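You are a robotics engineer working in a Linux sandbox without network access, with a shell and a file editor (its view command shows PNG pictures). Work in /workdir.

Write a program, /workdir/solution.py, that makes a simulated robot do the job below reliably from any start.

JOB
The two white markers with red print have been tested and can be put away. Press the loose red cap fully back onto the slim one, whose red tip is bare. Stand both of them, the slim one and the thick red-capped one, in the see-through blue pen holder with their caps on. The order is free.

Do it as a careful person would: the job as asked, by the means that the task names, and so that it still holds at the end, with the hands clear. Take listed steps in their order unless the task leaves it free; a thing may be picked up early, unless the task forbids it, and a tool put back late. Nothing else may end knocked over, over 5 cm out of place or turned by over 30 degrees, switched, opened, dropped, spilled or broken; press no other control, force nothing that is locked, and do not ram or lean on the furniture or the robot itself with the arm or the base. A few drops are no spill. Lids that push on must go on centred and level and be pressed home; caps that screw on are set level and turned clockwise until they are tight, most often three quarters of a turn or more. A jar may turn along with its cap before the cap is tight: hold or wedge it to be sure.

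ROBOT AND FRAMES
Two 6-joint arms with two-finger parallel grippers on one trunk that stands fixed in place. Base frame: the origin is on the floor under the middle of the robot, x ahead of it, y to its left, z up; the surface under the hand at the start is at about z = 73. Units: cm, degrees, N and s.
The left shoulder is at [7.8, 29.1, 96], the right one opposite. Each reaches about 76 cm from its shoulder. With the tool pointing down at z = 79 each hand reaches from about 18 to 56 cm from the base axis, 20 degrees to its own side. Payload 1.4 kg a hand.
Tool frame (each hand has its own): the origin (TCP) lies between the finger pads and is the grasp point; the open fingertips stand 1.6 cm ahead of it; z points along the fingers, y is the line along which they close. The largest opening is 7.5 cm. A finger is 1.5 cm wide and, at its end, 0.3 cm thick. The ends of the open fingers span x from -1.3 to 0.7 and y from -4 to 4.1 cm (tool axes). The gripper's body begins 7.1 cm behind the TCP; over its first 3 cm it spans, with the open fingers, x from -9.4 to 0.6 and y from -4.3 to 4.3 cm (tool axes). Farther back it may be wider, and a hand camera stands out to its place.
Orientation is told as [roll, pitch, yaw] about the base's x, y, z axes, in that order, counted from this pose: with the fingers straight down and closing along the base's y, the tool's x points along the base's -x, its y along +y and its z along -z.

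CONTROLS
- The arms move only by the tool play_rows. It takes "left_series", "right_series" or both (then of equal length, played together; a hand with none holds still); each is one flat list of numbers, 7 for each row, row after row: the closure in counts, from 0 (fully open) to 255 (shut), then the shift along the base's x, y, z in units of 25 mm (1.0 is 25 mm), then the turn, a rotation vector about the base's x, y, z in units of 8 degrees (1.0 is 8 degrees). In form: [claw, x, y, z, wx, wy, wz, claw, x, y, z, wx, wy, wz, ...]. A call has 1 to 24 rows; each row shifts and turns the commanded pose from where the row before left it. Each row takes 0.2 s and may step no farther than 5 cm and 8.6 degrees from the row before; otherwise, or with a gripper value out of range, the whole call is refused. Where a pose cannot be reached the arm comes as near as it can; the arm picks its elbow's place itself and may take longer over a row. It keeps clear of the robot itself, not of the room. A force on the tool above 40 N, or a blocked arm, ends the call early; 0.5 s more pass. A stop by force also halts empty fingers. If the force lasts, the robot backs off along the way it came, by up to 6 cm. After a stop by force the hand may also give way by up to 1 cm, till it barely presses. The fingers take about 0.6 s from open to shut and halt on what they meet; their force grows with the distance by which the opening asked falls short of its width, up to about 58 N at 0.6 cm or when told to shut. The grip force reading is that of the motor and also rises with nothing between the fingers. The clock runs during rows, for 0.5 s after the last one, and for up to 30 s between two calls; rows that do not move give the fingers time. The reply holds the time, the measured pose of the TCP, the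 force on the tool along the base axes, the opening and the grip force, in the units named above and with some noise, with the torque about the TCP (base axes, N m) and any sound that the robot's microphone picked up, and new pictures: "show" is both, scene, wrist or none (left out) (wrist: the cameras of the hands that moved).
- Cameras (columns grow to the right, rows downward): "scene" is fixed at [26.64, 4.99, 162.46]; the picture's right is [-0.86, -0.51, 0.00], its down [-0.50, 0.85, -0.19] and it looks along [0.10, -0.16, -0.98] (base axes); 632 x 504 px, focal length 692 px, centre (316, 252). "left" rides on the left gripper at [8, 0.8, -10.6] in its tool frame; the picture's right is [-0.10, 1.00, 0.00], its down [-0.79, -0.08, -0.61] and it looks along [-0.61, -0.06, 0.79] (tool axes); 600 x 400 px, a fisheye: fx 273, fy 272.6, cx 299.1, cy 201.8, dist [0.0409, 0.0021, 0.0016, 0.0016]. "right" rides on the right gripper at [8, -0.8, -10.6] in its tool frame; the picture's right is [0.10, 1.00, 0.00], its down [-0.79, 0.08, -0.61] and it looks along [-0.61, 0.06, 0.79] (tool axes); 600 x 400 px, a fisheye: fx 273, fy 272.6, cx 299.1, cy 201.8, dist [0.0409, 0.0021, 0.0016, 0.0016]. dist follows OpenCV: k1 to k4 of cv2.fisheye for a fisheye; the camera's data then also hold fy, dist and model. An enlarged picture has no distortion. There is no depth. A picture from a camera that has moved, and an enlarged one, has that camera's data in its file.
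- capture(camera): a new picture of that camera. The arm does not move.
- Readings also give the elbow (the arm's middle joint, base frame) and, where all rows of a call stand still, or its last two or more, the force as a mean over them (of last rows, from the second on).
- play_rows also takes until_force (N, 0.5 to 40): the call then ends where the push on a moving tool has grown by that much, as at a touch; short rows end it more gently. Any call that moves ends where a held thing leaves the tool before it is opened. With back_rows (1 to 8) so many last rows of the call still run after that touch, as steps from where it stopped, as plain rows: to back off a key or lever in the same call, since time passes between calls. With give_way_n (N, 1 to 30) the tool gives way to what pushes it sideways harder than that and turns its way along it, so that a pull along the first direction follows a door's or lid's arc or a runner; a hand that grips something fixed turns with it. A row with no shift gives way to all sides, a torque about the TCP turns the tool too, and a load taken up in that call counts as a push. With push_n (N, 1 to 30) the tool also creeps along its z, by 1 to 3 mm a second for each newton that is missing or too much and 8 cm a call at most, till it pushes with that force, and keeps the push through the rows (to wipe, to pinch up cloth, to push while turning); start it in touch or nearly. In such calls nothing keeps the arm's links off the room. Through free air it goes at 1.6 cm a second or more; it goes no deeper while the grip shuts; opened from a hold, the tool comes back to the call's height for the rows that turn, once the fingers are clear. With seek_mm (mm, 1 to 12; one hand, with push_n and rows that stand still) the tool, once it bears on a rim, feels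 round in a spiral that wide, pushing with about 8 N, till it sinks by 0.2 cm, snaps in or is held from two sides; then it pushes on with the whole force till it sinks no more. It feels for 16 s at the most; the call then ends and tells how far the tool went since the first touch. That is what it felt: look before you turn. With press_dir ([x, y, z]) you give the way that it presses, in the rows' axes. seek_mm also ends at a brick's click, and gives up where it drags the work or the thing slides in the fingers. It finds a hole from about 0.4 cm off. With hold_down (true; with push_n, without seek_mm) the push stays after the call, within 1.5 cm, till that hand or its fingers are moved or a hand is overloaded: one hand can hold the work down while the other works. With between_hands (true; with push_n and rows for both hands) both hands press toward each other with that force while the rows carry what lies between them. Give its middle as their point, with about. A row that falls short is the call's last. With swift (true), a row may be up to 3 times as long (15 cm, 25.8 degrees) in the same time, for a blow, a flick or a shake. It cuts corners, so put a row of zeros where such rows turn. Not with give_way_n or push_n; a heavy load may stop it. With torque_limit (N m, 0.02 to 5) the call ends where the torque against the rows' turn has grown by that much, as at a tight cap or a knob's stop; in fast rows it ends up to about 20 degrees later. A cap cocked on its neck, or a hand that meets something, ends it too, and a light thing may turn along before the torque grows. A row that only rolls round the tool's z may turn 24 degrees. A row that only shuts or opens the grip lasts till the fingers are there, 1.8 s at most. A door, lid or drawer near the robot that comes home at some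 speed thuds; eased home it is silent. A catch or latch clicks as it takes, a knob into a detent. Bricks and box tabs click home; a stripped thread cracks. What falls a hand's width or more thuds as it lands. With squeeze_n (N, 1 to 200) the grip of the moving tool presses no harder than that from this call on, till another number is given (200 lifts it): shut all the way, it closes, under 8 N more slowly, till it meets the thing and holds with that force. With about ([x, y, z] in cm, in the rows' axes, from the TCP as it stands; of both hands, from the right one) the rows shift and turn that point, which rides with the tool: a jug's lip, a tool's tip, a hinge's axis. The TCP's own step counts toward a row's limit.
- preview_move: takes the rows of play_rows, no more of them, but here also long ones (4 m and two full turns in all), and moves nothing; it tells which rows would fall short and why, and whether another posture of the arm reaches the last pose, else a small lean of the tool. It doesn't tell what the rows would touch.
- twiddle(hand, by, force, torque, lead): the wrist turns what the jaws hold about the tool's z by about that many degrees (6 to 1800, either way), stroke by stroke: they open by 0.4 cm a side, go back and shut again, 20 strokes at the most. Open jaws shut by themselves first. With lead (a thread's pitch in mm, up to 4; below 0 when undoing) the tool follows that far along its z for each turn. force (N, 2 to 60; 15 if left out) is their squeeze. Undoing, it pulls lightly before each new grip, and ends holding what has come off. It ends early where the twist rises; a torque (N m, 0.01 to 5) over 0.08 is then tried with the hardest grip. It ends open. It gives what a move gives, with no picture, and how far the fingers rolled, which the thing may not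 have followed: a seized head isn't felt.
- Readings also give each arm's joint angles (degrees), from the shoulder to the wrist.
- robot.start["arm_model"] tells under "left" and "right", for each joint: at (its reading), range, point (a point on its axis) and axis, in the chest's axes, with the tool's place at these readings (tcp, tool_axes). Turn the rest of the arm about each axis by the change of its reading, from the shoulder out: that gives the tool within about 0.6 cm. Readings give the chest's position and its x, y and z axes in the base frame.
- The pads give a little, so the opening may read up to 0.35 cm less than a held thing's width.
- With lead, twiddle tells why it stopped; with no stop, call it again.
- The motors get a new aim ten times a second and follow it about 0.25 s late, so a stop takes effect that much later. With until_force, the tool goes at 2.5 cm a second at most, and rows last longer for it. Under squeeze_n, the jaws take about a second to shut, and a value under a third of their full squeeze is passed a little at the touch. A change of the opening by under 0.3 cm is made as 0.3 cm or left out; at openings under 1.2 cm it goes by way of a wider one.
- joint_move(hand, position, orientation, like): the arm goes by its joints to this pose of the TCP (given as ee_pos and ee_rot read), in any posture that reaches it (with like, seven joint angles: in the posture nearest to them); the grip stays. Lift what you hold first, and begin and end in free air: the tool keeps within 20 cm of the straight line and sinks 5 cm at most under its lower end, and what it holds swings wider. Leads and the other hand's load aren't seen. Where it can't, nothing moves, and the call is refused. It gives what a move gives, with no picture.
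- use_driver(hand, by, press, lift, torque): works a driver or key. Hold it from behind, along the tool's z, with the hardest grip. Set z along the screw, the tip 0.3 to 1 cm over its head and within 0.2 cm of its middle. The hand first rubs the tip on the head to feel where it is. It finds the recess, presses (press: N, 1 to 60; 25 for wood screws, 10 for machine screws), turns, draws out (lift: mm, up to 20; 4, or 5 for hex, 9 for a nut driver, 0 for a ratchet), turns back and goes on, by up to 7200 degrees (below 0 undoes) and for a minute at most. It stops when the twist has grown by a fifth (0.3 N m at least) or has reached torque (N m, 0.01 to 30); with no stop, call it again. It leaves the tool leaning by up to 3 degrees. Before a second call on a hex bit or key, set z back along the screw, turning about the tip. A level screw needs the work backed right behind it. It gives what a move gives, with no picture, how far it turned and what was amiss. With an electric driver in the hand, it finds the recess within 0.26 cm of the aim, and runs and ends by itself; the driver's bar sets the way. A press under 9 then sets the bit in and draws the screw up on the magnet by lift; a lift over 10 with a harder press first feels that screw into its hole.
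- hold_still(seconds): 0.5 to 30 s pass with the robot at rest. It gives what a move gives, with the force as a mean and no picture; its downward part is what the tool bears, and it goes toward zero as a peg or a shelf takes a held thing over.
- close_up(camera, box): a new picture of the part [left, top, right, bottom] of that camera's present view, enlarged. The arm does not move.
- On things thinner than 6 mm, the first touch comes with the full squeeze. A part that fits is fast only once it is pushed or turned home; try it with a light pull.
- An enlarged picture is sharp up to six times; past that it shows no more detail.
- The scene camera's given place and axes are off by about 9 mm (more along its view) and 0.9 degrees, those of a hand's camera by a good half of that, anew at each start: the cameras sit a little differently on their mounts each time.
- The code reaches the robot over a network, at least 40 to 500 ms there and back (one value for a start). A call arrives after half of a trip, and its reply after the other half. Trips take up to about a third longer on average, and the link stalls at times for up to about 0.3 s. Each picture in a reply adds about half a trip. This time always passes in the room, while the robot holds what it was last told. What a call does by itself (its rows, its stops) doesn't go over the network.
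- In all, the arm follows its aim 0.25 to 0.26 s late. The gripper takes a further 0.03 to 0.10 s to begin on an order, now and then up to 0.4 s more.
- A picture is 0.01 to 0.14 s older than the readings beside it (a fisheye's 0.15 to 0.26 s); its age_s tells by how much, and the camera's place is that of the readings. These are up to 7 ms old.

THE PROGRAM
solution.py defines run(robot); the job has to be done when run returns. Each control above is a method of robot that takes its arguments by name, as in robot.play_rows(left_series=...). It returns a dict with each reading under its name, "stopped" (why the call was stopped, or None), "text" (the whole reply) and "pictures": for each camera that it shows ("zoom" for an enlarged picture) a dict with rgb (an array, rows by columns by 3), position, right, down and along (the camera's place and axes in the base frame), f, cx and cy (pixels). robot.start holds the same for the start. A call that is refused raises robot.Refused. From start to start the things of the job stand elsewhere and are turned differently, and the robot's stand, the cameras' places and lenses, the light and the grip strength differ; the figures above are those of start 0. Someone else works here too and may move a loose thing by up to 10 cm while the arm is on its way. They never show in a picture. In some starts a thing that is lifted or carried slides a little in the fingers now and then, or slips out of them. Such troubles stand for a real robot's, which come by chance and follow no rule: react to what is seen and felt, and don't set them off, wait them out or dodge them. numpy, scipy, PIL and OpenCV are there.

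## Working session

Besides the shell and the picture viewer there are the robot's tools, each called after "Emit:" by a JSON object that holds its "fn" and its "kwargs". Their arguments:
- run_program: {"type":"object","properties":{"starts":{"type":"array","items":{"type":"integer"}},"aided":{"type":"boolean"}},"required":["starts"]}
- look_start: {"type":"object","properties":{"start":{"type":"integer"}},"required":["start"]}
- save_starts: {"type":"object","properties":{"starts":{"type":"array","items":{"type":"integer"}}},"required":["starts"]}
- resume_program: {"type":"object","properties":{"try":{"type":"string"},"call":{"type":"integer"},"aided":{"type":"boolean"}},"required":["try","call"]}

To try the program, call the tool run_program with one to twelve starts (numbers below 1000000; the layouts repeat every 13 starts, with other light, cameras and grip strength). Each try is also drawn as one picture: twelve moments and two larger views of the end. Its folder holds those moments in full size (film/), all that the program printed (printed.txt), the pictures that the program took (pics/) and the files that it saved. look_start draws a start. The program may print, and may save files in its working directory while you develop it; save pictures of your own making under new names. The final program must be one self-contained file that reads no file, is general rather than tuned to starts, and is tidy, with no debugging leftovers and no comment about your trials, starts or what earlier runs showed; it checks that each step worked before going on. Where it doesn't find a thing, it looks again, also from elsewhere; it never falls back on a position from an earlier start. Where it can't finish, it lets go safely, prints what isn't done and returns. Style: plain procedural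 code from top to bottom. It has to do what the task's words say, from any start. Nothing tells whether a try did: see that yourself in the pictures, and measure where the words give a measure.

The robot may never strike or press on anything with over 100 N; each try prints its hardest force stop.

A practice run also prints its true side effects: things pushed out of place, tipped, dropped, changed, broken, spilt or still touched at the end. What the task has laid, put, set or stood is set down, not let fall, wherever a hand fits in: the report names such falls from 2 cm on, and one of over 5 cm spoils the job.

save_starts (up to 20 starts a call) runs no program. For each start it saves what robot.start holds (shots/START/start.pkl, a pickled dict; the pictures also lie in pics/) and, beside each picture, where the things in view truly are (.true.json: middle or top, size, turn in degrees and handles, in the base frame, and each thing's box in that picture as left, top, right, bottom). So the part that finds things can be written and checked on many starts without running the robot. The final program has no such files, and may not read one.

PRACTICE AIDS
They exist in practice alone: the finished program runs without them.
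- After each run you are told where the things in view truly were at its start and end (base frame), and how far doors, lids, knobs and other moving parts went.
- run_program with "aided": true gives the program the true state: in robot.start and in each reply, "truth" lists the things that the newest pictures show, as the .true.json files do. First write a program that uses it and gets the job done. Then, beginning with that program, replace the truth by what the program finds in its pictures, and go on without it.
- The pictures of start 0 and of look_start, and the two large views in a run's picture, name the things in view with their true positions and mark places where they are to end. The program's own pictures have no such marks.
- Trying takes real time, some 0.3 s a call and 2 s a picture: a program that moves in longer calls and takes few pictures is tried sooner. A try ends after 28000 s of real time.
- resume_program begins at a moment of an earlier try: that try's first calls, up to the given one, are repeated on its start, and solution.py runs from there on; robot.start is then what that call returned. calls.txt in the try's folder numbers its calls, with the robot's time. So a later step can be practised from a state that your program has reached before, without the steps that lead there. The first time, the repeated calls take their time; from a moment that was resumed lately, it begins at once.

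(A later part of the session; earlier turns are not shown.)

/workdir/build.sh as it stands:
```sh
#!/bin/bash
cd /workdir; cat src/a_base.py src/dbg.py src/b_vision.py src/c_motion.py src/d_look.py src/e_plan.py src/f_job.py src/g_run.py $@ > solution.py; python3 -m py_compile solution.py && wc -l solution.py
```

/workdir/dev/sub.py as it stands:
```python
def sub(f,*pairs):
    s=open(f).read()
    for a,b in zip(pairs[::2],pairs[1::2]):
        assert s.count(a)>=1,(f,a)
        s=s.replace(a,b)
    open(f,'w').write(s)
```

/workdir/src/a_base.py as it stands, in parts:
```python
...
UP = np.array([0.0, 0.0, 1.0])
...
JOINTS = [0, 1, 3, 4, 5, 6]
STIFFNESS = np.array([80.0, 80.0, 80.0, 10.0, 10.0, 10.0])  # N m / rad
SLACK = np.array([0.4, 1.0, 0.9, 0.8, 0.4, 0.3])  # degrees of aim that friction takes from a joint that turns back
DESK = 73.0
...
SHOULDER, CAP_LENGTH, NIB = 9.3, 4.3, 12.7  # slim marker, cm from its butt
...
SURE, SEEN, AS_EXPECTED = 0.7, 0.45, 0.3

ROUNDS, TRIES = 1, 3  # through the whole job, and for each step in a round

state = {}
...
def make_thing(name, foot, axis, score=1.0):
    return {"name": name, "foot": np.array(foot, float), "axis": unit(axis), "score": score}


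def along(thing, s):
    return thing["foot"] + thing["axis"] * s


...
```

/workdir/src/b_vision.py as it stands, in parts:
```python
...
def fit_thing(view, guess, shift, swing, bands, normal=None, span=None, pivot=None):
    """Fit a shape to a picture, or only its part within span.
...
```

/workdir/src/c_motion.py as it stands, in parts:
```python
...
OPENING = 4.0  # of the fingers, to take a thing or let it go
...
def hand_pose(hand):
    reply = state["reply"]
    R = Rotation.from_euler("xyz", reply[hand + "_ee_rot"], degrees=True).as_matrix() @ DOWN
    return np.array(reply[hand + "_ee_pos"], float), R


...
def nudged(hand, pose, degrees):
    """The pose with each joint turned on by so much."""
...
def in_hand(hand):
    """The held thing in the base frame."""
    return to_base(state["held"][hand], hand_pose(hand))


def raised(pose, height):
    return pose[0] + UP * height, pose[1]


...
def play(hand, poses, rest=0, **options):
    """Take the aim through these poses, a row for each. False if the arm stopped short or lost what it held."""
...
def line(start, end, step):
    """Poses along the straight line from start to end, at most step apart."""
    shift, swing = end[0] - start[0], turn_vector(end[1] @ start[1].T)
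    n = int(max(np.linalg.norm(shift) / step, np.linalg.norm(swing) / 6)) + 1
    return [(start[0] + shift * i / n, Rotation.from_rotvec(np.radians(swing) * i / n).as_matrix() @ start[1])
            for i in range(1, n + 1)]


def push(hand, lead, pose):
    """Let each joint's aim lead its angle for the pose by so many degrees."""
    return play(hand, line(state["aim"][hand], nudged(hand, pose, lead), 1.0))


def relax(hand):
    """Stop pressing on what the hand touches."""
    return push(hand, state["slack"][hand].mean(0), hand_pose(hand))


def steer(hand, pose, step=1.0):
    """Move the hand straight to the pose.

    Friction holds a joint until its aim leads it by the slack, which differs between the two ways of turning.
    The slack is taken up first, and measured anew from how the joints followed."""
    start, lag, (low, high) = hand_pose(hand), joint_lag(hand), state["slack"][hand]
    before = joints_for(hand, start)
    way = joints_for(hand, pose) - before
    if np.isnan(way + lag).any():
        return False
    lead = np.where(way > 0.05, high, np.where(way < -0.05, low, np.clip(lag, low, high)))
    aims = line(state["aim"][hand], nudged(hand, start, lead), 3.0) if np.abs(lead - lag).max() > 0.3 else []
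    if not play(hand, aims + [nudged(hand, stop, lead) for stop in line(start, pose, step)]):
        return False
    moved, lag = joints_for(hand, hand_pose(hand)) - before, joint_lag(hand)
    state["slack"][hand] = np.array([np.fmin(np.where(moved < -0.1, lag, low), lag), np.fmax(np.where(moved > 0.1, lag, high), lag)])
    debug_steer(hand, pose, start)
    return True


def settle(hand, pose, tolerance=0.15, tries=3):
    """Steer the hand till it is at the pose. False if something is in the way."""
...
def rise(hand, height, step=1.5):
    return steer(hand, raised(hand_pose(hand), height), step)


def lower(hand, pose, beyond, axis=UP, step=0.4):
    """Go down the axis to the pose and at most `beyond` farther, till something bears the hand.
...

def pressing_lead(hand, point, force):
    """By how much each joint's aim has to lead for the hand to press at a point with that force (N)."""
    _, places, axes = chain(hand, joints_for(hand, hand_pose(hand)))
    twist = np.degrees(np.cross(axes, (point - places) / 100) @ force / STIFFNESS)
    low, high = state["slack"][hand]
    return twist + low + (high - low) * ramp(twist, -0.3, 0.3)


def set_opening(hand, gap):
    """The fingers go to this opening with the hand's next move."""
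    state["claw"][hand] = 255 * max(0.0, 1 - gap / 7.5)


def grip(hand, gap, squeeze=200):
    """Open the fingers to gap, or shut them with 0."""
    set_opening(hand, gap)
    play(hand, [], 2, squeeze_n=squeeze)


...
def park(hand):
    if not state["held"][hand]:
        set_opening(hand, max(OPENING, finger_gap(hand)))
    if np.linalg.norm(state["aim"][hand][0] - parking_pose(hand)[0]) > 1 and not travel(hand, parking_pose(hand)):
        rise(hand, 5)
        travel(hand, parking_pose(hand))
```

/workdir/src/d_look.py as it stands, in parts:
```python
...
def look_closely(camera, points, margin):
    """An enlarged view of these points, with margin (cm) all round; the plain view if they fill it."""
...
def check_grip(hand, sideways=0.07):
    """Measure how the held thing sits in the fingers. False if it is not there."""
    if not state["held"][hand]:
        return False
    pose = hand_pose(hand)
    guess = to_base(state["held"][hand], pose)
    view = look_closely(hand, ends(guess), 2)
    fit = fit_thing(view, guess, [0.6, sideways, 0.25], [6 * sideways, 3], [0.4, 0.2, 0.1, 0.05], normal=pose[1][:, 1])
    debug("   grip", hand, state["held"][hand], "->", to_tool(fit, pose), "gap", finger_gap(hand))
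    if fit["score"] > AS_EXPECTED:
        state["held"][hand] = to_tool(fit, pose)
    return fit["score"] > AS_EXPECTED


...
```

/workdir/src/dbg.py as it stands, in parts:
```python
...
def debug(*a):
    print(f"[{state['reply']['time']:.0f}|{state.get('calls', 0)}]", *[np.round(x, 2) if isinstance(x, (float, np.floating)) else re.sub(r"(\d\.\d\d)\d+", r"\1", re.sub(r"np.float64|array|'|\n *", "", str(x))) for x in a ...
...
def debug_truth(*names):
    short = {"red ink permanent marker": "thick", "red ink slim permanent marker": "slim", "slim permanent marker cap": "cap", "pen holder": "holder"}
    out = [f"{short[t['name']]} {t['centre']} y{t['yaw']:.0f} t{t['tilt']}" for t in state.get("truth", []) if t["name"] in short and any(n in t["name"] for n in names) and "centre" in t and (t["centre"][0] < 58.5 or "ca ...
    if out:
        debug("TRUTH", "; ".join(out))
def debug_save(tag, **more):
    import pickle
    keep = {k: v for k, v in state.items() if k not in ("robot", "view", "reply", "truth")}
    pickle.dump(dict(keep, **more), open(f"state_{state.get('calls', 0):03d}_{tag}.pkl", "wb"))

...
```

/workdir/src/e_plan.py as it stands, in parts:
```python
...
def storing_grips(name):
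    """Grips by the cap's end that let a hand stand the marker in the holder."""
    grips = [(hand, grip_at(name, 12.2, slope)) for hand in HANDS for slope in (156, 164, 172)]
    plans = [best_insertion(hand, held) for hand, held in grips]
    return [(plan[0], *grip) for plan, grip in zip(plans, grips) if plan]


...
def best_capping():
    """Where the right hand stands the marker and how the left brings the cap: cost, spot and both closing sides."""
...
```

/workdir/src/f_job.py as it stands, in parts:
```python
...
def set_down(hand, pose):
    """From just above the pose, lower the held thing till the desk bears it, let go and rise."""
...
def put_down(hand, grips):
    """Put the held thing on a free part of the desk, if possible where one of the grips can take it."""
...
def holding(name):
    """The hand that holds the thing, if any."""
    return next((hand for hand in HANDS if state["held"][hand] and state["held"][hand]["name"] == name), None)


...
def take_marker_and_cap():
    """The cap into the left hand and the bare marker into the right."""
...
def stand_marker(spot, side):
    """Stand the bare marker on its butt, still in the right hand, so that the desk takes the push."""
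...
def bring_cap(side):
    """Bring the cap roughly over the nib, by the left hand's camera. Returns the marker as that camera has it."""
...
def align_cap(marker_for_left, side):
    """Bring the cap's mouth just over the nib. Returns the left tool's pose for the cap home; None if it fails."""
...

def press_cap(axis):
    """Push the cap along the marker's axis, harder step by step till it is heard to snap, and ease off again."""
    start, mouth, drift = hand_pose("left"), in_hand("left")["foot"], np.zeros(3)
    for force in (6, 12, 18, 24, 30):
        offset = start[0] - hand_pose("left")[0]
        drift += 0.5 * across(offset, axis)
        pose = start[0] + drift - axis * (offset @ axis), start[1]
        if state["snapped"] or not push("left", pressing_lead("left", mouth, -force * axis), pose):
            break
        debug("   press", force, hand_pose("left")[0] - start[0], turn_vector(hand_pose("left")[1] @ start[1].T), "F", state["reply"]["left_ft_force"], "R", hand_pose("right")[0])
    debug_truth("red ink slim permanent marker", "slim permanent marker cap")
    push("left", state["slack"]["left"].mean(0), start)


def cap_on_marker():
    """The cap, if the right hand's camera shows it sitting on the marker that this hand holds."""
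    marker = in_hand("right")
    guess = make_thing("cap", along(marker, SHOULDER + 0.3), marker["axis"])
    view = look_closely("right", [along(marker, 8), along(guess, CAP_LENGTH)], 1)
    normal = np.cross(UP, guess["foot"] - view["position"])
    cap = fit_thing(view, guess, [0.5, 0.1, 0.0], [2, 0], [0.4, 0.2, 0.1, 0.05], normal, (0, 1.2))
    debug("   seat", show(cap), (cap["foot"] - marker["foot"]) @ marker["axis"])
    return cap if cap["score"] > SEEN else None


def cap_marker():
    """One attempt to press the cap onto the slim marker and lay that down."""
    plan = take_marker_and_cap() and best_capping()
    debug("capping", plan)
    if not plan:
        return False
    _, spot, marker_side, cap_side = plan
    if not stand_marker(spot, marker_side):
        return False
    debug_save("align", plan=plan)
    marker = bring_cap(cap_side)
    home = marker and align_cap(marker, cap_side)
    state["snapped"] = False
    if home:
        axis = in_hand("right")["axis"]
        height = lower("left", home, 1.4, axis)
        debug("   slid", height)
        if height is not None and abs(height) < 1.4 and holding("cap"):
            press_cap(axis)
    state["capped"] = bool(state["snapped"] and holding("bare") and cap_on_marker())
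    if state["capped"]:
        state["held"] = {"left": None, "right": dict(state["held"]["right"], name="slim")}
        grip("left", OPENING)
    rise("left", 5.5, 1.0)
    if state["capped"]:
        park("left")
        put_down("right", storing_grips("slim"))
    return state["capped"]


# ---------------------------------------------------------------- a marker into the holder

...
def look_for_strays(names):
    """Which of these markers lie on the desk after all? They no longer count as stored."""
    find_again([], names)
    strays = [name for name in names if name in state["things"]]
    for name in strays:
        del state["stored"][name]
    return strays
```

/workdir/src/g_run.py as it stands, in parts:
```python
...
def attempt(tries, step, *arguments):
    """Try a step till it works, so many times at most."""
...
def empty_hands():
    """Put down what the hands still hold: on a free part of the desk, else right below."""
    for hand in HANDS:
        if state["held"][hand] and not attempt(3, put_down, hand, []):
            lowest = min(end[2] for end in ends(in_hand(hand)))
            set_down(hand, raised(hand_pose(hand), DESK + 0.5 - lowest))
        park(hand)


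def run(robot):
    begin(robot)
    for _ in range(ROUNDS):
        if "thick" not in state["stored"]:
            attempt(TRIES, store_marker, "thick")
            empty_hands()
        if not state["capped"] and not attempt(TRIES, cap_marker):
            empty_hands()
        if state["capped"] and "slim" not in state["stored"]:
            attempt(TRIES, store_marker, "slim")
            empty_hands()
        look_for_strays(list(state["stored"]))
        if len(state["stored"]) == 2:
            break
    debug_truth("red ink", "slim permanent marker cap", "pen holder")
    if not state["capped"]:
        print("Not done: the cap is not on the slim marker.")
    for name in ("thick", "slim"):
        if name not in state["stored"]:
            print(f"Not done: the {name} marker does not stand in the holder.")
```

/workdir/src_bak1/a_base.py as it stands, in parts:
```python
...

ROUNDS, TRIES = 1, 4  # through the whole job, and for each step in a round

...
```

View /tmp/m.png

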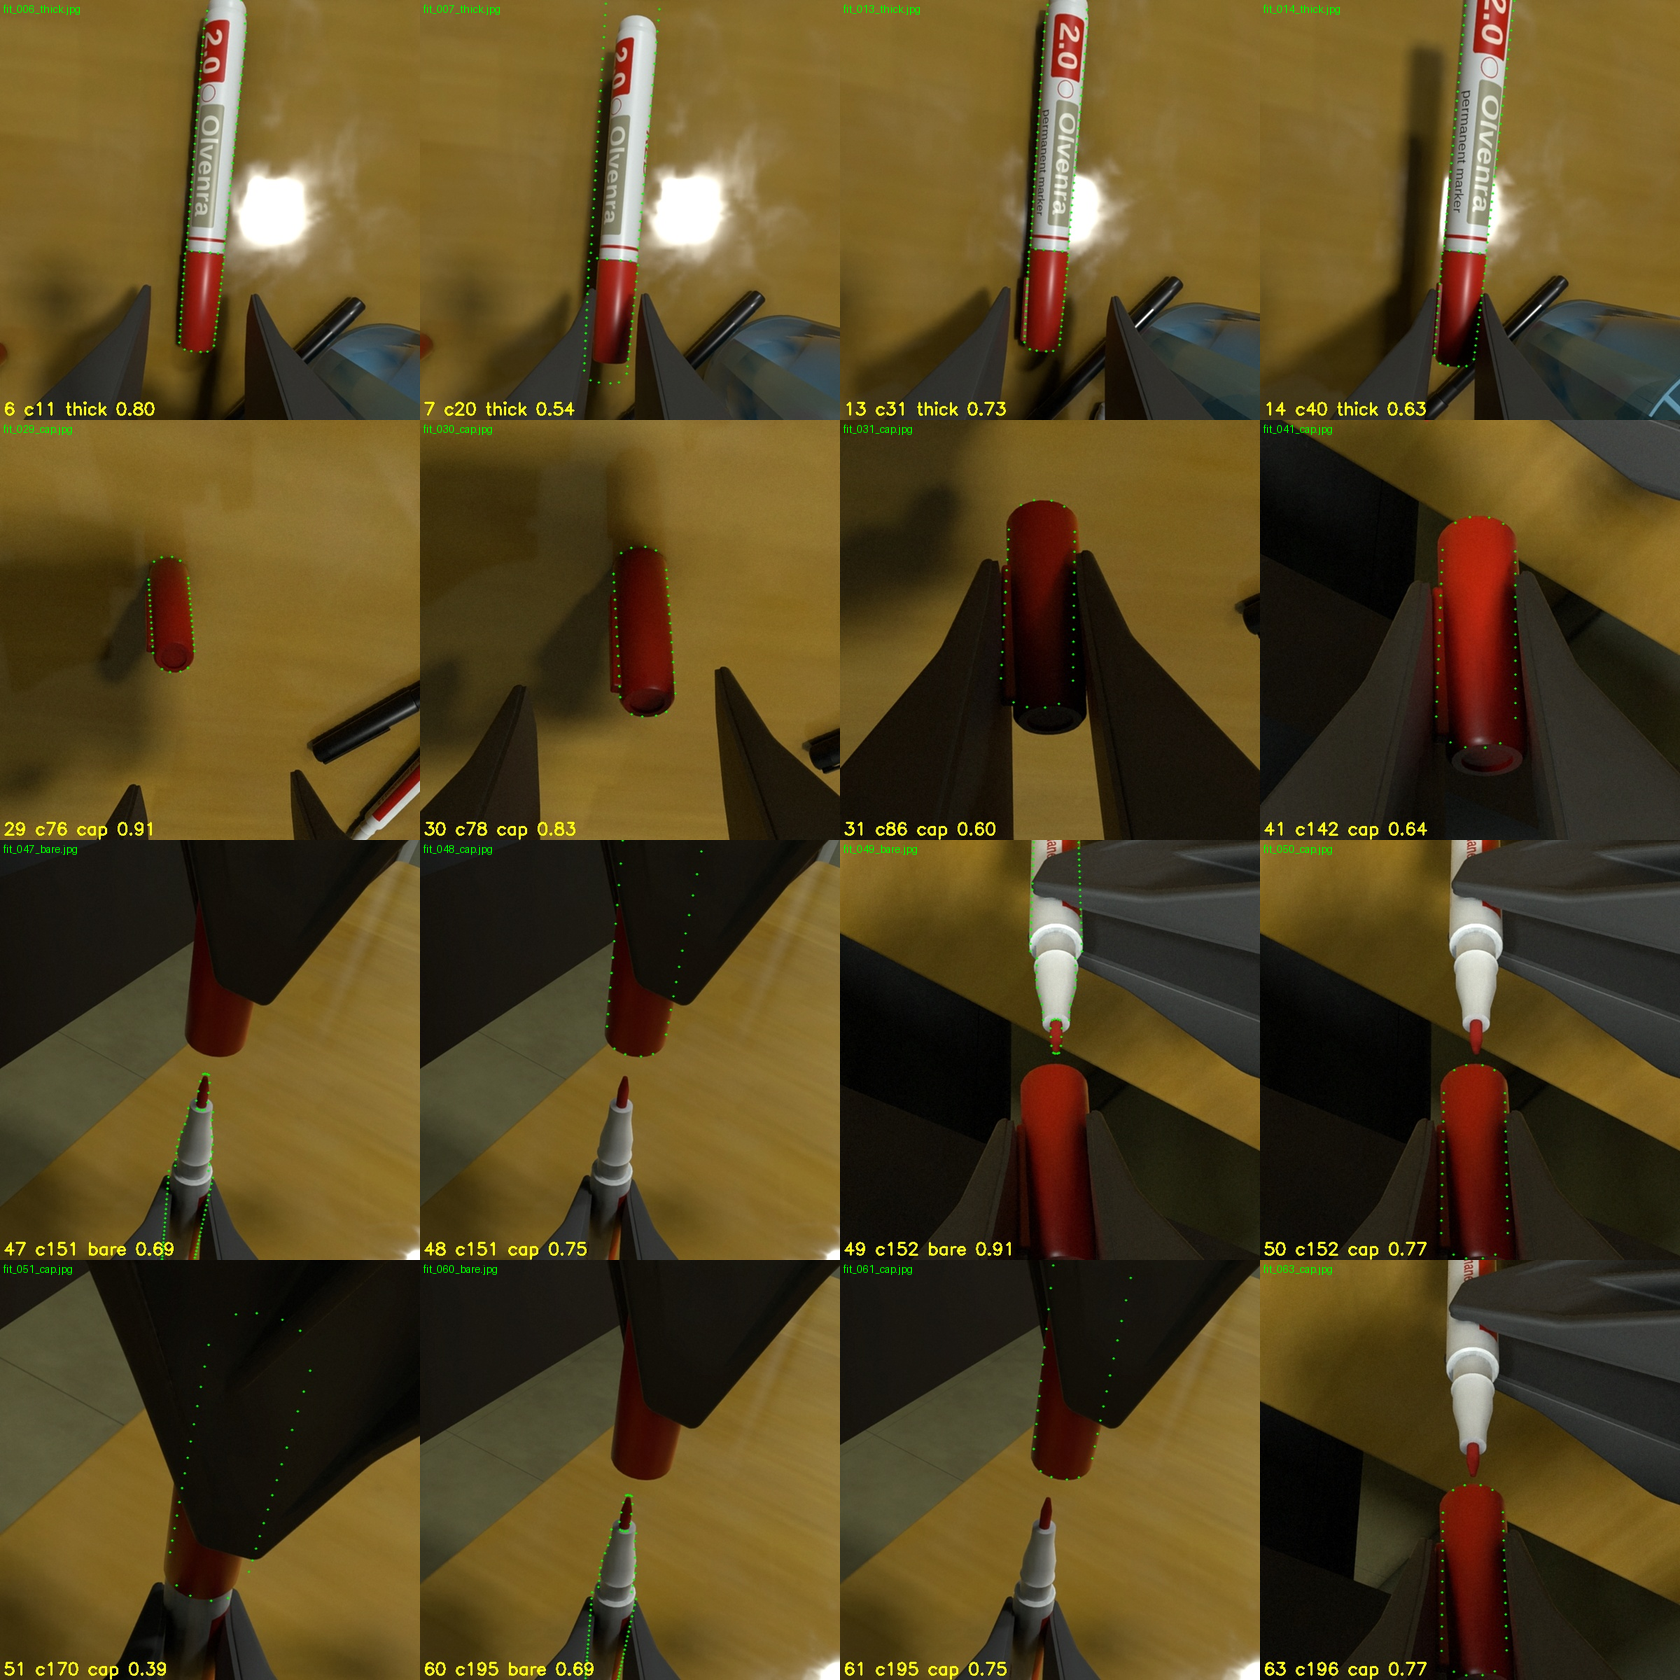

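```bash
cd /workdir && grep -rl "seek_mm\|push_n" --include=*.py . | head; ls runs; sed -n 200,215p runs/016_start101/calls.txt | cut -c1-200; cat dev/res.py
```

```text
002_start1
003_start1
004_start11
004_start2
004_start3
005_start3
006_start2
007_start2
008_start2
009_start3
010_start3
011_start100
011_start101
011_start104
012_start100
013_start100
014_start100
015_start100
016_start101
200 257.7 s play_rows
201 258.6 s play_rows
202 259.5 s play_rows
203 260.4 s play_rows
204 261.4 s play_rows
205 262.5 s play_rows
206 263.4 s play_rows
207 264.5 s play_rows
208 265.6 s play_rows
209 266.7 s play_rows
210 267.8 s play_rows
211 269.0 s play_rows
212 271.5 s play_rows
213 273.6 s play_rows
214 276.8 s play_rows
215 278.1 s play_rows


def restore(robot, path):
    import pickle
    state.clear()
    state.update(pickle.load(open("/workdir/runs/" + path, "rb")), robot=robot)
    state["reply"] = robot.hold_still(seconds=0.5)
```

```bash
cd /workdir && cp solution.py /tmp/sol_keep.py && cat > solution.py <<'E'
import numpy as np
def show(r):
    print(r["time"], r["left_ee_pos"], r["left_ee_rot"], "F", r["left_ft_force"], "R", r["right_ee_pos"], r["stopped"], [l for l in r["text"].split("\n") if not l.startswith(("time", "left_", "right_", "chest", "left joints", "right joints"))])
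    for t in r.get("truth", []):
        if "slim" in t["name"]: print("   ", t["name"], t["centre"], t["tilt"])
def run(robot):
    show(robot.hold_still(seconds=0.5))
    show(robot.capture(camera="right") | {k: v for k, v in robot.start.items() if k.startswith(("left_", "right_"))} | {"time": 0, "stopped": None})
    r = robot.play_rows(left_series=[255, 0, 0, 0, 0, 0, 0] * 4, push_n=16, seek_mm=3, press_dir=[0, 0, -1], show="both")
    show(r)
    r = robot.play_rows(left_series=[255, 0, 0, 0, 0, 0, 0] * 4, push_n=24, press_dir=[0, 0, -1], show="both")
    show(r)
    r = robot.play_rows(left_series=[128, 0, 0, 0, 0, 0, 0] * 4, right_series=[255, 0, 0, 0, 0, 0, 0] * 4, show="both")
    show(r)
E
```

```text
(no output)
```

Emit:
{"fn": "resume_program", "kwargs": {"try": "016_start101", "call": 206, "aided": true}}

```text
start 101: the program ran to its end; ended at 274 s after 5 calls; force stops 0; side effects: marker red is still touched; picture: runs/017_start101/film.png
truly, at the start (base frame, cm): red ink permanent marker middle [44.8, 0.4, 73.8], turned 179.0 degrees; pen holder top [54.2, -9.3, 73.4], turned -69.0 degrees; red ink slim permanent marker middle [49.0, -17.3, 73.6], turned 172.0 degrees; slim permanent marker cap middle [34.9, -8.0, 75.1], turned 180.0 degrees; fineliner cap middle [44.8, -13.4, 73.6], turned -39.0 degrees; permanent marker cap middle [44.7, -4.7, 73.8], turned 179.0 degrees; fineliner middle [48.1, -9.4, 73.5], turned -39.0 degrees; refillable permanent marker cap middle [46.8, 11.4, 73.8], turned 117.0 degrees; pen holder middle [54.2, -9.3, 78.4], turned -69.0 degrees; black ink refillable permanent marker middle [51.4, 13.7, 73.8], turned 117.0 degrees; rubber stamp middle [49.0, 27.0, 76.9], turned -160.0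 degrees; curled top note middle [63.7, -27.2, 75.9], its own corners [[68.0, -26.7, 79.0], [59.6, -28.8, 79.0], [59.8, -29.6, 73.6], [68.2, -27.5, 73.6]], 36% lying open; sticky note pad middle [63.2, -25.2, 73.3], turned -166.0 degrees; click pen middle [63.0, -26.2, 74.0], turned 104.0 degrees
truly, at the end (base frame, cm): red ink permanent marker middle [55.6, -11.6, 80.0], turned -58.0 degrees; pen holder top [54.5, -9.1, 73.4], turned -70.0 degrees; red ink slim permanent marker middle [29.2, 1.8, 79.4], turned 89.0 degrees; slim permanent marker cap middle [28.9, 1.8, 84.5], turned 114.0 degrees; refillable permanent marker cap middle [46.8, 11.4, 73.8], turned 117.0 degrees; fineliner cap middle [44.8, -13.4, 73.6], turned -39.0 degrees; fineliner middle [48.1, -9.4, 73.5], turned -39.0 degrees; pen holder middle [54.5, -9.1, 78.4], turned -70.0 degrees; black ink refillable permanent marker middle [51.4, 13.7, 73.8], turned 117.0 degrees; permanent marker cap middle [55.6, -11.7, 85.2], turned -58.0 degrees; rubber stamp middle [49.0, 27.0, 76.9], turned -160.0 degrees; slim permanent marker cap middle [65.9, -0.7, 73.7], turned 28.0 degrees; sticky note pad middle [63.2, -25.2, 73.3], turned -166.0 degrees; click pen middle [63.0, -26.2, 74.0], turned 104.0 degrees; curled top note middle [63.7, -27.2, 75.9], its own corners [[68.0, -26.7, 79.0], [59.6, -28.8, 79.0], [59.8, -29.6, 73.6], [68.2, -27.5, 73.6]], 36% lying open
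truly, parts that move: click pen button slides from 0 (shut) to 8 (open) mm: -0 at the start, -0 to -0 on the way, -0 at the end
264.6 [29.05, 2.59, 86.67] [-1.9, -22.7, -134.2] F [1.4, -0.7, 6.5] R [29.71, 1.26, 80.79] None []
    red ink slim permanent marker [29.2, 1.8, 79.4] 3
    slim permanent marker cap [28.8, 1.8, 85.8] 1
    slim permanent marker cap [65.9, -0.7, 73.7] 90
    slim whiteboard marker cap [69.3, 3.5, 73.7] 90
    black ink slim permanent marker [68.3, -5.2, 73.7] 90
    black ink slim whiteboard marker [71.0, -1.3, 73.7] 90
0 [29.02, 2.57, 86.66] [-2.0, -22.6, -134.2] F [1.2, -0.7, 8.0] R [29.71, 1.26, 80.79] None ['taken']
    red ink slim permanent marker [29.2, 1.8, 79.4] 3
    slim permanent marker cap [28.8, 1.8, 85.8] 1
    slim permanent marker cap [65.9, -0.7, 73.7] 90
    slim whiteboard marker cap [69.3, 3.5, 73.7] 90
    black ink slim permanent marker [68.3, -5.2, 73.7] 90
    black ink slim whiteboard marker [71.0, -1.3, 73.7] 90
270.4 [29.13, 2.55, 85.52] [-1.2, -22.7, -134.4] F [0.2, -0.5, 1.7] R [29.71, 1.23, 80.92] stopped in row 4 (left hand): it sank and bears again, or is held from two sides; the commanded pose is now the measured one ['the left tool went since the first touch: [0.13, 0.02, -1.21]', 'heard: snap', 'stopped in row 4 (left hand): it sank and bears again, or is held from two sides; the commanded pose is now the measured one']
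    red ink slim permanent marker [29.2, 1.8, 79.4] 2
    slim permanent marker cap [29.0, 1.8, 84.6] 1
    slim permanent marker cap [65.9, -0.7, 73.7] 90
272.1 [29.1, 2.51, 85.3] [-0.9, -22.8, -134.4] F [1.8, -0.8, 13.9] R [29.72, 1.21, 80.83] None []
    red ink slim permanent marker [29.2, 1.8, 79.4] 2
    slim permanent marker cap [28.9, 1.8, 84.5] 1
    slim permanent marker cap [65.9, -0.7, 73.7] 90
274.0 [29.2, 2.43, 83.96] [-1.0, -22.8, -134.3] F [2.3, -0.6, 6.6] R [29.73, 1.21, 80.84] None []
    red ink slim permanent marker [29.2, 1.8, 79.4] 2
    slim permanent marker cap [28.9, 1.8, 84.5] 2
    slim permanent marker cap [65.9, -0.7, 73.7] 90
```

```bash
cd /workdir && python - <<'E'
exec(open('dev/sub.py').read())
s=open('src/f_job.py').read()
a=s.index('def press_cap(axis):'); b=s.index('# ---------------------------------------------------------------- a marker into the holder')
s=s[:a]+'''def cap_on_marker():
    """Does the right hand's camera show the cap on the marker that this hand holds?"""
    marker = in_hand("right")
    guess = make_thing("cap", along(marker, SHOULDER + 0.3), marker["axis"])
    view = look_closely("right", [along(marker, 8), along(guess, CAP_LENGTH)], 1)
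    normal = np.cross(UP, guess["foot"] - view["position"])
    cap = fit_thing(view, guess, [0.5, 0.1, 0.1], [2, 1], [0.4, 0.2, 0.1, 0.05], normal)
    debug("   seat", show(cap), (cap["foot"] - marker["foot"]) @ marker["axis"])
    return cap["score"] > AS_EXPECTED


def press_cap(home):
    """Slide the cap over the nib, feel for the neck and push, harder each time. True once it is heard to snap."""
    axis, cap = in_hand("right")["axis"], state["held"]["left"]
    state["snapped"] = False
    height = lower("left", home, 1.4, axis)
    debug("   slid", height)
    if holding("bare") and not holding("cap"):
        grip("left", OPENING)
        if cap_on_marker() and settle("left", raised(home, 0.5), 0.25):
            grip("left", 0)
            state["held"]["left"], height = cap, 0.5
    for force in (18, 24, 30):
        if holding("bare") and holding("cap") and height is not None and height < 2.4 and not state["snapped"]:
            play("left", [], 4, push_n=force, seek_mm=3, press_dir=(-axis).tolist())
            debug("   press", force, hand_pose("left")[0] - home[0], "F", state["reply"]["left_ft_force"])
    return state["snapped"]


def cap_marker():
    """One attempt to press the cap onto the slim marker and lay that down."""
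    plan = take_marker_and_cap() and best_capping()
    debug("capping", plan)
    if not plan:
        return False
    _, spot, marker_side, cap_side = plan
    if not stand_marker(spot, marker_side):
        return False
    debug_save("align", plan=plan)
    marker = bring_cap(cap_side)
    home = marker and align_cap(marker, cap_side)
    snapped = home and press_cap(home)
    if snapped:
        state["held"]["left"] = None
        grip("left", OPENING)
    rise("left", 5.5, 1.0)
    state["capped"] = bool(snapped and (not holding("bare") or cap_on_marker()))
    debug_truth("red ink slim permanent marker", "slim permanent marker cap")
    park("left")
    if state["capped"] and holding("bare"):
        state["held"]["right"]["name"] = "slim"
        put_down("right", storing_grips("slim"))
    return state["capped"]


'''+s[b:]
open('src/f_job.py','w').write(s)
s=open('src/c_motion.py').read()
a=s.index('def pressing_lead('); b=s.index('def set_opening(')
s=s[:a]+s[b:]
a=s.index('def push(hand'); b=s.index('def steer(')
s=s[:a]+'''def relax(hand):
    """Stop pressing on what the hand touches."""
    return play(hand, line(state["aim"][hand], nudged(hand, hand_pose(hand), state["slack"][hand].mean(0)), 1.0))


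'''+s[b:]
open('src/c_motion.py','w').write(s)
sub('src/a_base.py','STIFFNESS = np.array([80.0, 80.0, 80.0, 10.0, 10.0, 10.0])  # N m / rad\n','','ROUNDS, TRIES = 1, 3','ROUNDS, TRIES = 1, 4')
sub('src/d_look.py','''    fit = fit_thing(view, guess, [0.6, sideways, 0.25], [6 * sideways, 3], [0.4, 0.2, 0.1, 0.05], normal=pose[1][:, 1])''',
'''    span = (0, 3) if guess["name"] == "cap" else None  # its closed end is in the fingers' shadow
    fit = fit_thing(view, guess, [0.6, sideways, 0.25], [6 * sideways, 3], [0.4, 0.2, 0.1, 0.05], pose[1][:, 1], span)''')
sub('src/g_run.py','''            set_down(hand, raised(hand_pose(hand), DESK + 0.5 - lowest))
        park(hand)
''','''            set_down(hand, raised(hand_pose(hand), DESK + 0.5 - lowest))
        park(hand)
    return True
''','''            attempt(TRIES, store_marker, "thick")
            empty_hands()
        if not state["capped"] and not attempt(TRIES, cap_marker):
            empty_hands()
''','''            attempt(TRIES, store_marker, "thick")
            attempt(2, empty_hands)
        if not state["capped"] and not attempt(TRIES, cap_marker):
            attempt(2, empty_hands)
''','''            attempt(TRIES, store_marker, "slim")
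            empty_hands()
        look_for_strays(list(state["stored"]))
''','''            attempt(TRIES, store_marker, "slim")
            attempt(2, empty_hands)
        attempt(1, look_for_strays, list(state["stored"]))
''')
E
grep -n "push(\|STIFF" src/*.py; ./build.sh
```

```text
1580 solution.py
```

Emit:
{"fn": "run_program", "kwargs": {"starts": [104,105,106], "aided": true}}

```text
start 104: the program ran to its end; ended at 442 s after 230 calls; force stops 0; side effects: none; picture: runs/018_start104/film.png
truly, at the start (base frame, cm): red ink permanent marker middle [44.8, 0.4, 73.8], turned 179.0 degrees; pen holder top [55.2, -6.3, 73.4], turned -153.0 degrees; red ink slim permanent marker middle [45.0, -16.6, 73.6], turned 180.0 degrees; slim permanent marker cap middle [34.9, -8.0, 75.1], turned 180.0 degrees; refillable permanent marker cap middle [46.8, 11.4, 73.8], turned 117.0 degrees; permanent marker cap middle [44.7, -4.7, 73.8], turned 179.0 degrees; fineliner cap middle [50.1, 2.7, 73.6], turned 56.0 degrees; black ink refillable permanent marker middle [51.4, 13.7, 73.8], turned 117.0 degrees; pen holder middle [55.2, -6.3, 78.4], turned -153.0 degrees; fineliner middle [54.5, -0.2, 73.5], turned 56.0 degrees; rubber stamp middle [49.0, 27.0, 76.9], turned -160.0 degrees; curled top note middle [63.7, -27.2, 75.9], its own corners [[68.0, -26.7, 79.0], [59.6, -28.8, 79.0], [59.8, -29.6, 73.6], [68.2, -27.5, 73.6]], 36% lying open; sticky note pad middle [63.2, -25.2, 73.3], turned -166.0 degrees; click pen middle [63.0, -26.2, 74.0], turned 104.0 degrees; slim permanent marker cap middle [65.9, -0.7, 73.7], turned 28.0 degrees; slim whiteboard marker cap middle [69.3, 3.5, 73.7], turned 20.0 degrees
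truly, at the end (base frame, cm): red ink permanent marker middle [54.8, -3.8, 80.0], turned 19.0 degrees; pen holder top [55.2, -6.3, 73.4], turned -153.0 degrees; red ink slim permanent marker middle [33.8, 8.9, 73.6], turned 178.0 degrees; slim permanent marker cap middle [38.1, 18.7, 75.1], turned -71.0 degrees; rubber stamp middle [49.0, 27.0, 76.9], turned -160.0 degrees; ink pad middle [50.0, 41.0, 73.8], turned 180.0 degrees; refillable permanent marker cap middle [46.8, 11.4, 73.8], turned 117.0 degrees; black ink refillable permanent marker middle [51.4, 13.7, 73.8], turned 117.0 degrees; marker refill pot middle [50.0, 56.0, 76.5], turned -120.0 degrees; permanent marker cap middle [54.9, -3.8, 85.2], turned 19.0 degrees; pen holder middle [55.2, -6.3, 78.4], turned -153.0 degrees; curled top note middle [63.7, -27.2, 75.9], its own corners [[68.0, -26.7, 79.0], [59.6, -28.8, 79.0], [59.8, -29.6, 73.6], [68.2, -27.5, 73.6]], 36% lying open; click pen middle [63.0, -26.2, 74.0], turned 104.0 degrees; sticky note pad middle [63.2, -25.2, 73.3], turned -166.0 degrees; fineliner cap middle [50.1, 2.7, 73.6], turned 56.0 degrees
10]       steer l by [0. 0. 5.] off [-0.48  0.19 -0.12] 0.9 lag [ 1.73 -2.46  1.36] w [0.3 0.3 1.1 0.  0.8 0.4] Fz -2.0
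[410|210] travel left [25. 30. 95.] rows 11 spare 0.04
[414|211] put down 5.05
[414|211] travel right [33.16  8.22 78.97] rows 25 spare 0.3
[422|214]       steer r by [-0.16 -0.22 -2.69] off [0.08 0.09 0.08] 0.4 lag [-0.27 -0.32 -0.56] w [0.2 1.  1.  0.6 0.4 0. ] Fz 0.9
[423|215]       steer r by [-0.08 -0.09 -0.4 ] off [-0.   -0.   -0.13] 0.4 lag [-0.27 -0.32 -0.43] w [0.2 0.8 1.1 0.6 0.2 0.3] Fz 0.7
[424|216]       steer r by [ 0.   0.  -0.4] off [ 0.07 -0.01  0.09] 0.2 lag [-0.33 -0.32 -0.51] w [0.2 0.9 1.  0.5 0.4 0.2] Fz 1.9
[425|217]       steer r by [-0.07  0.01 -0.4 ] off [-0.01 -0.06  0.04] 0.2 lag [-0.3  -0.26 -0.55] w [0.2 1.2 0.6 0.2 0.5 0.3] Fz 1.8
[426|218]       steer r by [ 0.01  0.06 -0.4 ] off [-0.04  0.02 -0.07] 0.4 lag [-0.02  0.04 -0.21] w [0.2 0.8 0.  0.  0.4 0.2] Fz 2.7
[427|219]       steer r by [ 0.04 -0.02 -0.4 ] off [0.23 0.24 0.33] 0.5 lag [-0.17 -0.29 -0.56] w [0.2 1.  0.6 0.2 0.5 0.4] Fz 2.9
[428|220]       steer r by [-0.23 -0.24 -0.4 ] off [0.13 0.26 0.39] 0.5 lag [-0.4  -0.48 -0.95] w [0.2 1.3 1.  0.4 0.6 0.5] Fz 4.3
[428|220]    set down 0.13
[433|223]       steer r by [0. 0. 5.] off [-0.06  0.02 -0.56] 0.1 lag [0.3  0.16 0.98] w [0.3 1.4 0.5 1.  0.5 0.2] Fz -2.2
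[433|223] travel right [ 25. -30.  95.] rows 17 spare 0.3
[437|226]    holder {top: ([56.23, -5.79, 84.34]), spin: (246.23), score: 0.91, axis: ([-0., -0.,  1.])}
[437|227]    find scene rough 0.74 bare mid [34.99  9.88 73.65] axis [-0.04 -1.    0.  ] score 0.98
[437|228]    find scene rough 0.94 cap mid [39.38 19.57 75.15] axis [0. 0. 1.] score 0.85
[437|229]    find scene rough 0.37 thick mid [ 66.31 -32.17  73.85] axis [-0.82  0.57  0.  ] score 0.00
[437|230]    find scene rough 0.26 thick mid [ 63.99 -29.3   73.85] axis [ 0.71 -0.71  0.  ] score 0.00
[437|230] SURVEY [56.17 -5.69 83.9 ] [bare mid [34.99  9.88 73.65] axis [-0.04 -1.    0.  ] score 0.98, cap mid [39.38 19.57 75.15] axis [0. 0. 1.] score 0.85]
[437|230] TRUTH thick [54.8, -3.8, 80.0] y19 t0; slim [33.8, 8.9, 73.6] y178 t90; cap [38.1, 18.7, 75.1] y-71 t0; holder [55.2, -6.3, 78.4] y-153 t0
[437|230] FAILED look_for_strays ([thick],)
[437|230] TRUTH thick [54.8, -3.8, 80.0] y19 t0; slim [33.8, 8.9, 73.6] y178 t90; cap [38.1, 18.7, 75.1] y-71 t0; holder [55.2, -6.3, 78.4] y-153 t0
Not done: the cap is not on the slim marker.
Not done: the slim marker does not stand in the holder.

start 105: the program ran to its end; ended at 410 s after 312 calls; force stops 0; side effects: none; picture: runs/018_start105/film.png
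truly, at the start (base frame, cm): red ink permanent marker middle [49.8, 10.4, 73.8], turned 179.0 degrees; red ink slim permanent marker middle [50.0, -6.6, 73.6], turned 180.0 degrees; slim permanent marker cap middle [39.9, 2.0, 75.1], turned 180.0 degrees; refillable permanent marker cap middle [51.8, 21.4, 73.8], turned 117.0 degrees; permanent marker cap middle [49.7, 5.3, 73.8], turned 179.0 degrees; black ink refillable permanent marker middle [56.4, 23.7, 73.8], turned 117.0 degrees; pen holder middle [58.8, -1.6, 78.4], turned 71.0 degrees; rubber stamp middle [54.0, 37.0, 76.9], turned -160.0 degrees; fineliner middle [63.6, -5.5, 73.5], turned -79.0 degrees; curled top note middle [68.7, -17.2, 75.9], its own corners [[73.0, -16.7, 79.0], [64.7, -18.8, 79.0], [64.8, -19.6, 73.6], [73.2, -17.5, 73.6]], 36% lying open; click pen middle [68.0, -16.2, 74.0], turned 104.0 degrees; sticky note pad middle [68.2, -15.2, 73.3], turned -166.0 degrees; fineliner cap middle [68.7, -4.5, 73.6], turned -79.0 degrees; slim permanent marker cap middle [70.9, 9.3, 73.7], turned 28.0 degrees; slim whiteboard marker cap middle [74.3, 13.5, 73.7], turned 20.0 degrees; black ink slim permanent marker middle [73.3, 4.8, 73.7], turned 28.0 degrees
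truly, at the end (base frame, cm): red ink permanent marker middle [61.4, -3.0, 80.0], turned -132.0 degrees; pen holder top [58.8, -1.6, 73.4], turned 71.0 degrees; red ink slim permanent marker middle [36.7, 3.3, 73.6], turned -175.0 degrees; slim permanent marker cap middle [36.9, 18.0, 75.1], turned -85.0 degrees; refillable permanent marker cap middle [51.8, 21.4, 73.8], turned 117.0 degrees; rubber stamp middle [54.0, 37.0, 76.9], turned -160.0 degrees; black ink refillable permanent marker middle [56.4, 23.7, 73.8], turned 117.0 degrees; ink pad middle [55.0, 51.0, 73.8], turned 180.0 degrees
truly, parts that move: click pen button slides from 0 (shut) to 8 (open) mm: -0 at the start, -0 to -0 on the way, -0 at the end
03] 0.5 lag [ 0.66 -1.36  1.05] w [0.1 0.8 0.4 0.  0.  0. ] Fz -1.8
[384|291] travel left [25. 30. 95.] rows 11 spare 0.3
[387|292] put down 5.05
[387|292] travel right [36.83  0.2  78.98] rows 25 spare 0.3
[394|295]       steer r by [-0.28  0.15 -2.78] off [0.02 0.03 0.06] 0.2 lag [-0.47  0.23 -0.63] w [0.3 2.2 0.6 0.2 0.8 0.3] Fz 1.1
[395|296]       steer r by [-0.02 -0.03 -0.4 ] off [-0.08 -0.03 -0.08] 0.2 lag [-0.39  0.26 -0.54] w [0.3 2.1 0.6 0.2 0.8 0.5] Fz 2.4
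[396|297]       steer r by [ 0.08  0.03 -0.4 ] off [-0.    0.03 -0.08] 0.4 lag [-0.41  0.21 -0.48] w [0.3 1.9 0.6 0.1 0.8 0.1] Fz 0.8
[397|298]       steer r by [ 0.   -0.03 -0.4 ] off [-0.1  -0.11 -0.05] 0.4 lag [-0.22  0.21 -0.43] w [0.3 1.8 0.7 0.6 0.8 0.3] Fz 1.1
[398|299]       steer r by [ 0.1   0.11 -0.4 ] off [0.21 0.11 0.22] 0.6 lag [-0.43  0.1  -0.64] w [0.3 2.1 0.7 0.3 0.8 0.4] Fz 1.7
[398|300]       steer r by [-0.21 -0.11 -0.4 ] off [0.08 0.1  0.2 ] 0.4 lag [-0.62  0.09 -0.84] w [0.3 2.4 0.7 0.3 0.8 0.6] Fz 3.0
[400|301]       steer r by [-0.08 -0.1  -0.4 ] off [0.13 0.08 0.38] 0.5 lag [-0.62 -0.12 -1.24] w [0.3 2.9 0.7 0.4 0.7 0.3] Fz 4.3
[400|302]       steer r by [-0.13 -0.08 -0.4 ] off [0.1  0.13 0.37] 0.3 lag [-0.71 -0.26 -1.6 ] w [0.3 3.4 0.  0.  0.7 0.3] Fz 7.8
[400|302]    set down 0.02
[404|305]       steer r by [0. 0. 5.] off [0.32 0.2  0.4 ] 0.9 lag [0.02 0.53 0.78] w [0.  1.4 0.5 0.9 0.4 0. ] Fz -3.0
[404|305] travel right [ 25. -30.  95.] rows 14 spare 0.3
[408|308]    holder {top: ([60.51, -2.11, 85.65]), spin: (111.26), score: 0.68, axis: ([0., 0., 1.])}
[408|309]    find scene rough 0.78 bare mid [38.02  3.07 73.65] axis [ 0.08 -1.    0.  ] score 0.96
[408|310]    find scene rough 0.94 cap mid [38.39 18.   75.15] axis [0. 0. 1.] score 0.89
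[408|311]    find scene rough 0.28 thick mid [74.38 44.01 73.85] axis [0.5  0.87 0.  ] score 0.00
[408|312]    find scene rough 0.27 thick mid [ 71.27 -14.67  73.85] axis [-0.98  0.17  0.  ] score 0.00
[408|312] SURVEY [60.34 -2.1  83.9 ] [bare mid [38.02  3.07 73.65] axis [ 0.08 -1.    0.  ] score 0.96, cap mid [38.39 18.   75.15] axis [0. 0. 1.] score 0.89]
[408|312] TRUTH thick [61.4, -3.0, 80.0] y-132 t0; slim [36.7, 3.3, 73.6] y-175 t90; cap [36.9, 18.0, 75.1] y-85 t0
[408|312] FAILED look_for_strays ([thick],)
[408|312] TRUTH thick [61.4, -3.0, 80.0] y-132 t0; slim [36.7, 3.3, 73.6] y-175 t90; cap [36.9, 18.0, 75.1] y-85 t0
Not done: the cap is not on the slim marker.
Not done: the slim marker does not stand in the holder.

start 106: the program ran to its end; ended at 249 s after 189 calls; force stops 0; side effects: none; picture: runs/018_start106/film.png
truly, at the start (base frame, cm): red ink permanent marker middle [39.8, 10.4, 73.8], turned 179.0 degrees; pen holder top [48.6, -3.0, 73.4], turned 45.0 degrees; red ink slim permanent marker middle [40.0, -6.6, 73.6], turned 180.0 degrees; refillable permanent marker cap middle [41.8, 21.4, 73.8], turned 117.0 degrees; pen holder middle [48.6, -3.0, 78.4], turned 45.0 degrees; permanent marker cap middle [39.7, 5.3, 73.8], turned 179.0 degrees; black ink refillable permanent marker middle [46.4, 23.7, 73.8], turned 117.0 degrees; slim permanent marker cap middle [29.9, 2.0, 75.1], turned 180.0 degrees; fineliner middle [51.1, -8.6, 73.5], turned -106.0 degrees; rubber stamp middle [44.0, 37.0, 76.9], turned -160.0 degrees; curled top note middle [58.7, -17.2, 75.9], its own corners [[63.0, -16.7, 79.0], [54.7, -18.8, 79.0], [54.8, -19.6, 73.6], [63.2, -17.5, 73.6]], 36% lying open; fineliner cap middle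 [56.2, -10.0, 73.6], turned -106.0 degrees; click pen middle [58.0, -16.2, 74.0], turned 104.0 degrees; sticky note pad middle [58.2, -15.2, 73.3], turned -166.0 degrees; slim permanent marker cap middle [60.9, 9.3, 73.7], turned 28.0 degrees; slim whiteboard marker cap middle [64.3, 13.5, 73.7], turned 20.0 degrees
truly, at the end (base frame, cm): red ink permanent marker middle [50.6, -5.1, 80.0], turned -132.0 degrees; pen holder top [48.6, -3.0, 73.4], turned 45.0 degrees; red ink slim permanent marker middle [47.7, -1.2, 79.9], turned -145.0 degrees; rubber stamp middle [44.0, 37.0, 76.9], turned -160.0 degrees; refillable permanent marker cap middle [41.8, 21.4, 73.8], turned 117.0 degrees; black ink refillable permanent marker middle [46.4, 23.7, 73.8], turned 117.0 degrees; ink pad middle [45.0, 51.0, 73.8], turned 180.0 degrees; permanent marker cap middle [50.5, -5.1, 85.2], turned -132.0 degrees; slim permanent marker cap middle [47.7, -1.2, 85.0], turned -32.0 degrees; fineliner middle [51.1, -8.6, 73.5], turned -106.0 degrees; pen holder middle [48.6, -3.0, 78.4], turned 45.0 degrees; curled top note middle [58.7, -17.2, 75.9], its own corners [[63.0, -16.7, 79.0], [54.7, -18.8, 79.0], [54.8, -19.6, 73.6], [63.2, -17.5, 73.6]], 36% lying open; block of packing slips middle [59.0, 42.5, 73.5], turned -172.0 degrees; click pen middle [58.0, -16.2, 74.0], turned 104.0 degrees; sticky note pad middle [58.2, -15.2, 73.3], turned -166.0 degrees; fineliner cap middle [56.2, -10.0, 73.6], turned -106.0 degrees
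truly, parts that move: click pen button slides from 0 (shut) to 8 (open) mm: -0 at the start, -0 to -0 on the way, -0 at the end
8
[227|170]    rim -1.8
[227|170] TRUTH thick [50.6, -5.1, 80.0] y-132 t0; slim [47.2, -1.2, 91.7] y-145 t1; holder [48.6, -3.0, 78.4] y45 t0
[228|171]       steer l by [-0.05 -0.08 -2.2 ] off [-0.15 -0.01 -0.12] 0.1 lag [-0.04 -0.21 -0.28] w [0.  0.8 0.9 0.7 0.2 0. ] Fz 1.6
[229|172]       steer l by [ 0.15  0.01 -2.38] off [ 0.01 -0.1   0.03] 0.1 lag [-0.08 -0.09 -0.3 ] w [0.1 0.7 1.  0.6 0.2 0.1] Fz 2.0
[231|173]       steer l by [-0.01  0.1  -2.53] off [-0.05  0.04 -0.1 ] 0.4 lag [-0.07 -0.12 -0.19] w [0.1 0.7 1.1 1.2 0.2 0. ] Fz 1.5
[232|174]       steer l by [ 0.05 -0.04 -0.4 ] off [-0.11 -0.05 -0.08] 0.3 lag [ 0.03 -0.06 -0.11] w [0.  0.7 1.1 1.5 0.3 0.1] Fz -0.1
[232|175]       steer l by [ 0.11  0.05 -0.4 ] off [0.11 0.01 0.11] 0.4 lag [-0.09 -0.06 -0.22] w [0.  0.7 1.1 0.9 0.2 0. ] Fz 1.9
[233|176]       steer l by [-0.11 -0.01 -0.4 ] off [-0.08  0.09 -0.03] 0.4 lag [-0.16 -0.05 -0.43] w [0.1 0.8 0.9 1.  0.2 0.3] Fz 2.0
[234|177]       steer l by [ 0.08 -0.09 -0.4 ] off [ 0.28 -0.1   0.37] 0.7 lag [ 0.2  -0.21 -0.11] w [0.1 0.9 0.6 0.5 0.2 0.6] Fz 2.9
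[236|178]       steer l by [-0.28  0.1  -0.4 ] off [ 0.23 -0.15  0.39] 1.2 lag [-0.41  0.1  -0.91] w [0.1 0.9 0.8 0.  0.  0.5] Fz 2.6
[236|178]    floor 0.16
[236|178] TRUTH thick [50.6, -5.1, 80.0] y-132 t0; slim [47.2, -1.2, 91.7] y-145 t1; holder [48.6, -3.0, 78.4] y45 t0
[240|181]       steer l by [-0.74  4.75  2.37] off [ 0.08 -0.05 -0.55] 0.5 lag [-0.1  -0.02  0.76] w [0.1 1.7 1.5 0.5 0.2 0. ] Fz -2.3
[240|182]    in holder right slim mid [43.7  -2.96 83.32] axis [ 0.03 -0.06  1.  ] score 0.96
[240|182] travel right [ 25. -30.  95.] rows 10 spare 2.15
[243|183] travel left [25. 30. 95.] rows 15 spare 0.3
[247|186]    holder {top: ([48.33, -3.96, 82.8 ]), spin: (85.17), score: 0.84, axis: ([ 0.01, -0.  ,  1.  ])}
[247|187]    find scene rough 0.26 thick mid [ 58.45 -14.02  73.85] axis [ 0.19 -0.98  0.  ] score 0.15
[247|188]    find scene rough 0.37 slim mid [55.31 -7.82 73.65] axis [ 0.23 -0.97  0.  ] score 0.21
[247|189]    find scene rough 0.25 slim mid [ 60.38 -19.77  73.65] axis [-0.99  0.1   0.  ] score 0.13
[247|189] SURVEY [47.7 -3.7 83.9] []
[247|189] TRUTH thick [50.6, -5.1, 80.0] y-132 t0; slim [47.7, -1.2, 79.9] y-145 t0; cap [47.7, -1.2, 85.0] y-32 t0; holder [48.6, -3.0, 78.4] y45 t0
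[247|189] FAILED look_for_strays ([thick, slim],)
[247|189] TRUTH thick [50.6, -5.1, 80.0] y-132 t0; slim [47.7, -1.2, 79.9] y-145 t0; cap [47.7, -1.2, 85.0] y-32 t0; holder [48.6, -3.0, 78.4] y45 t0
```

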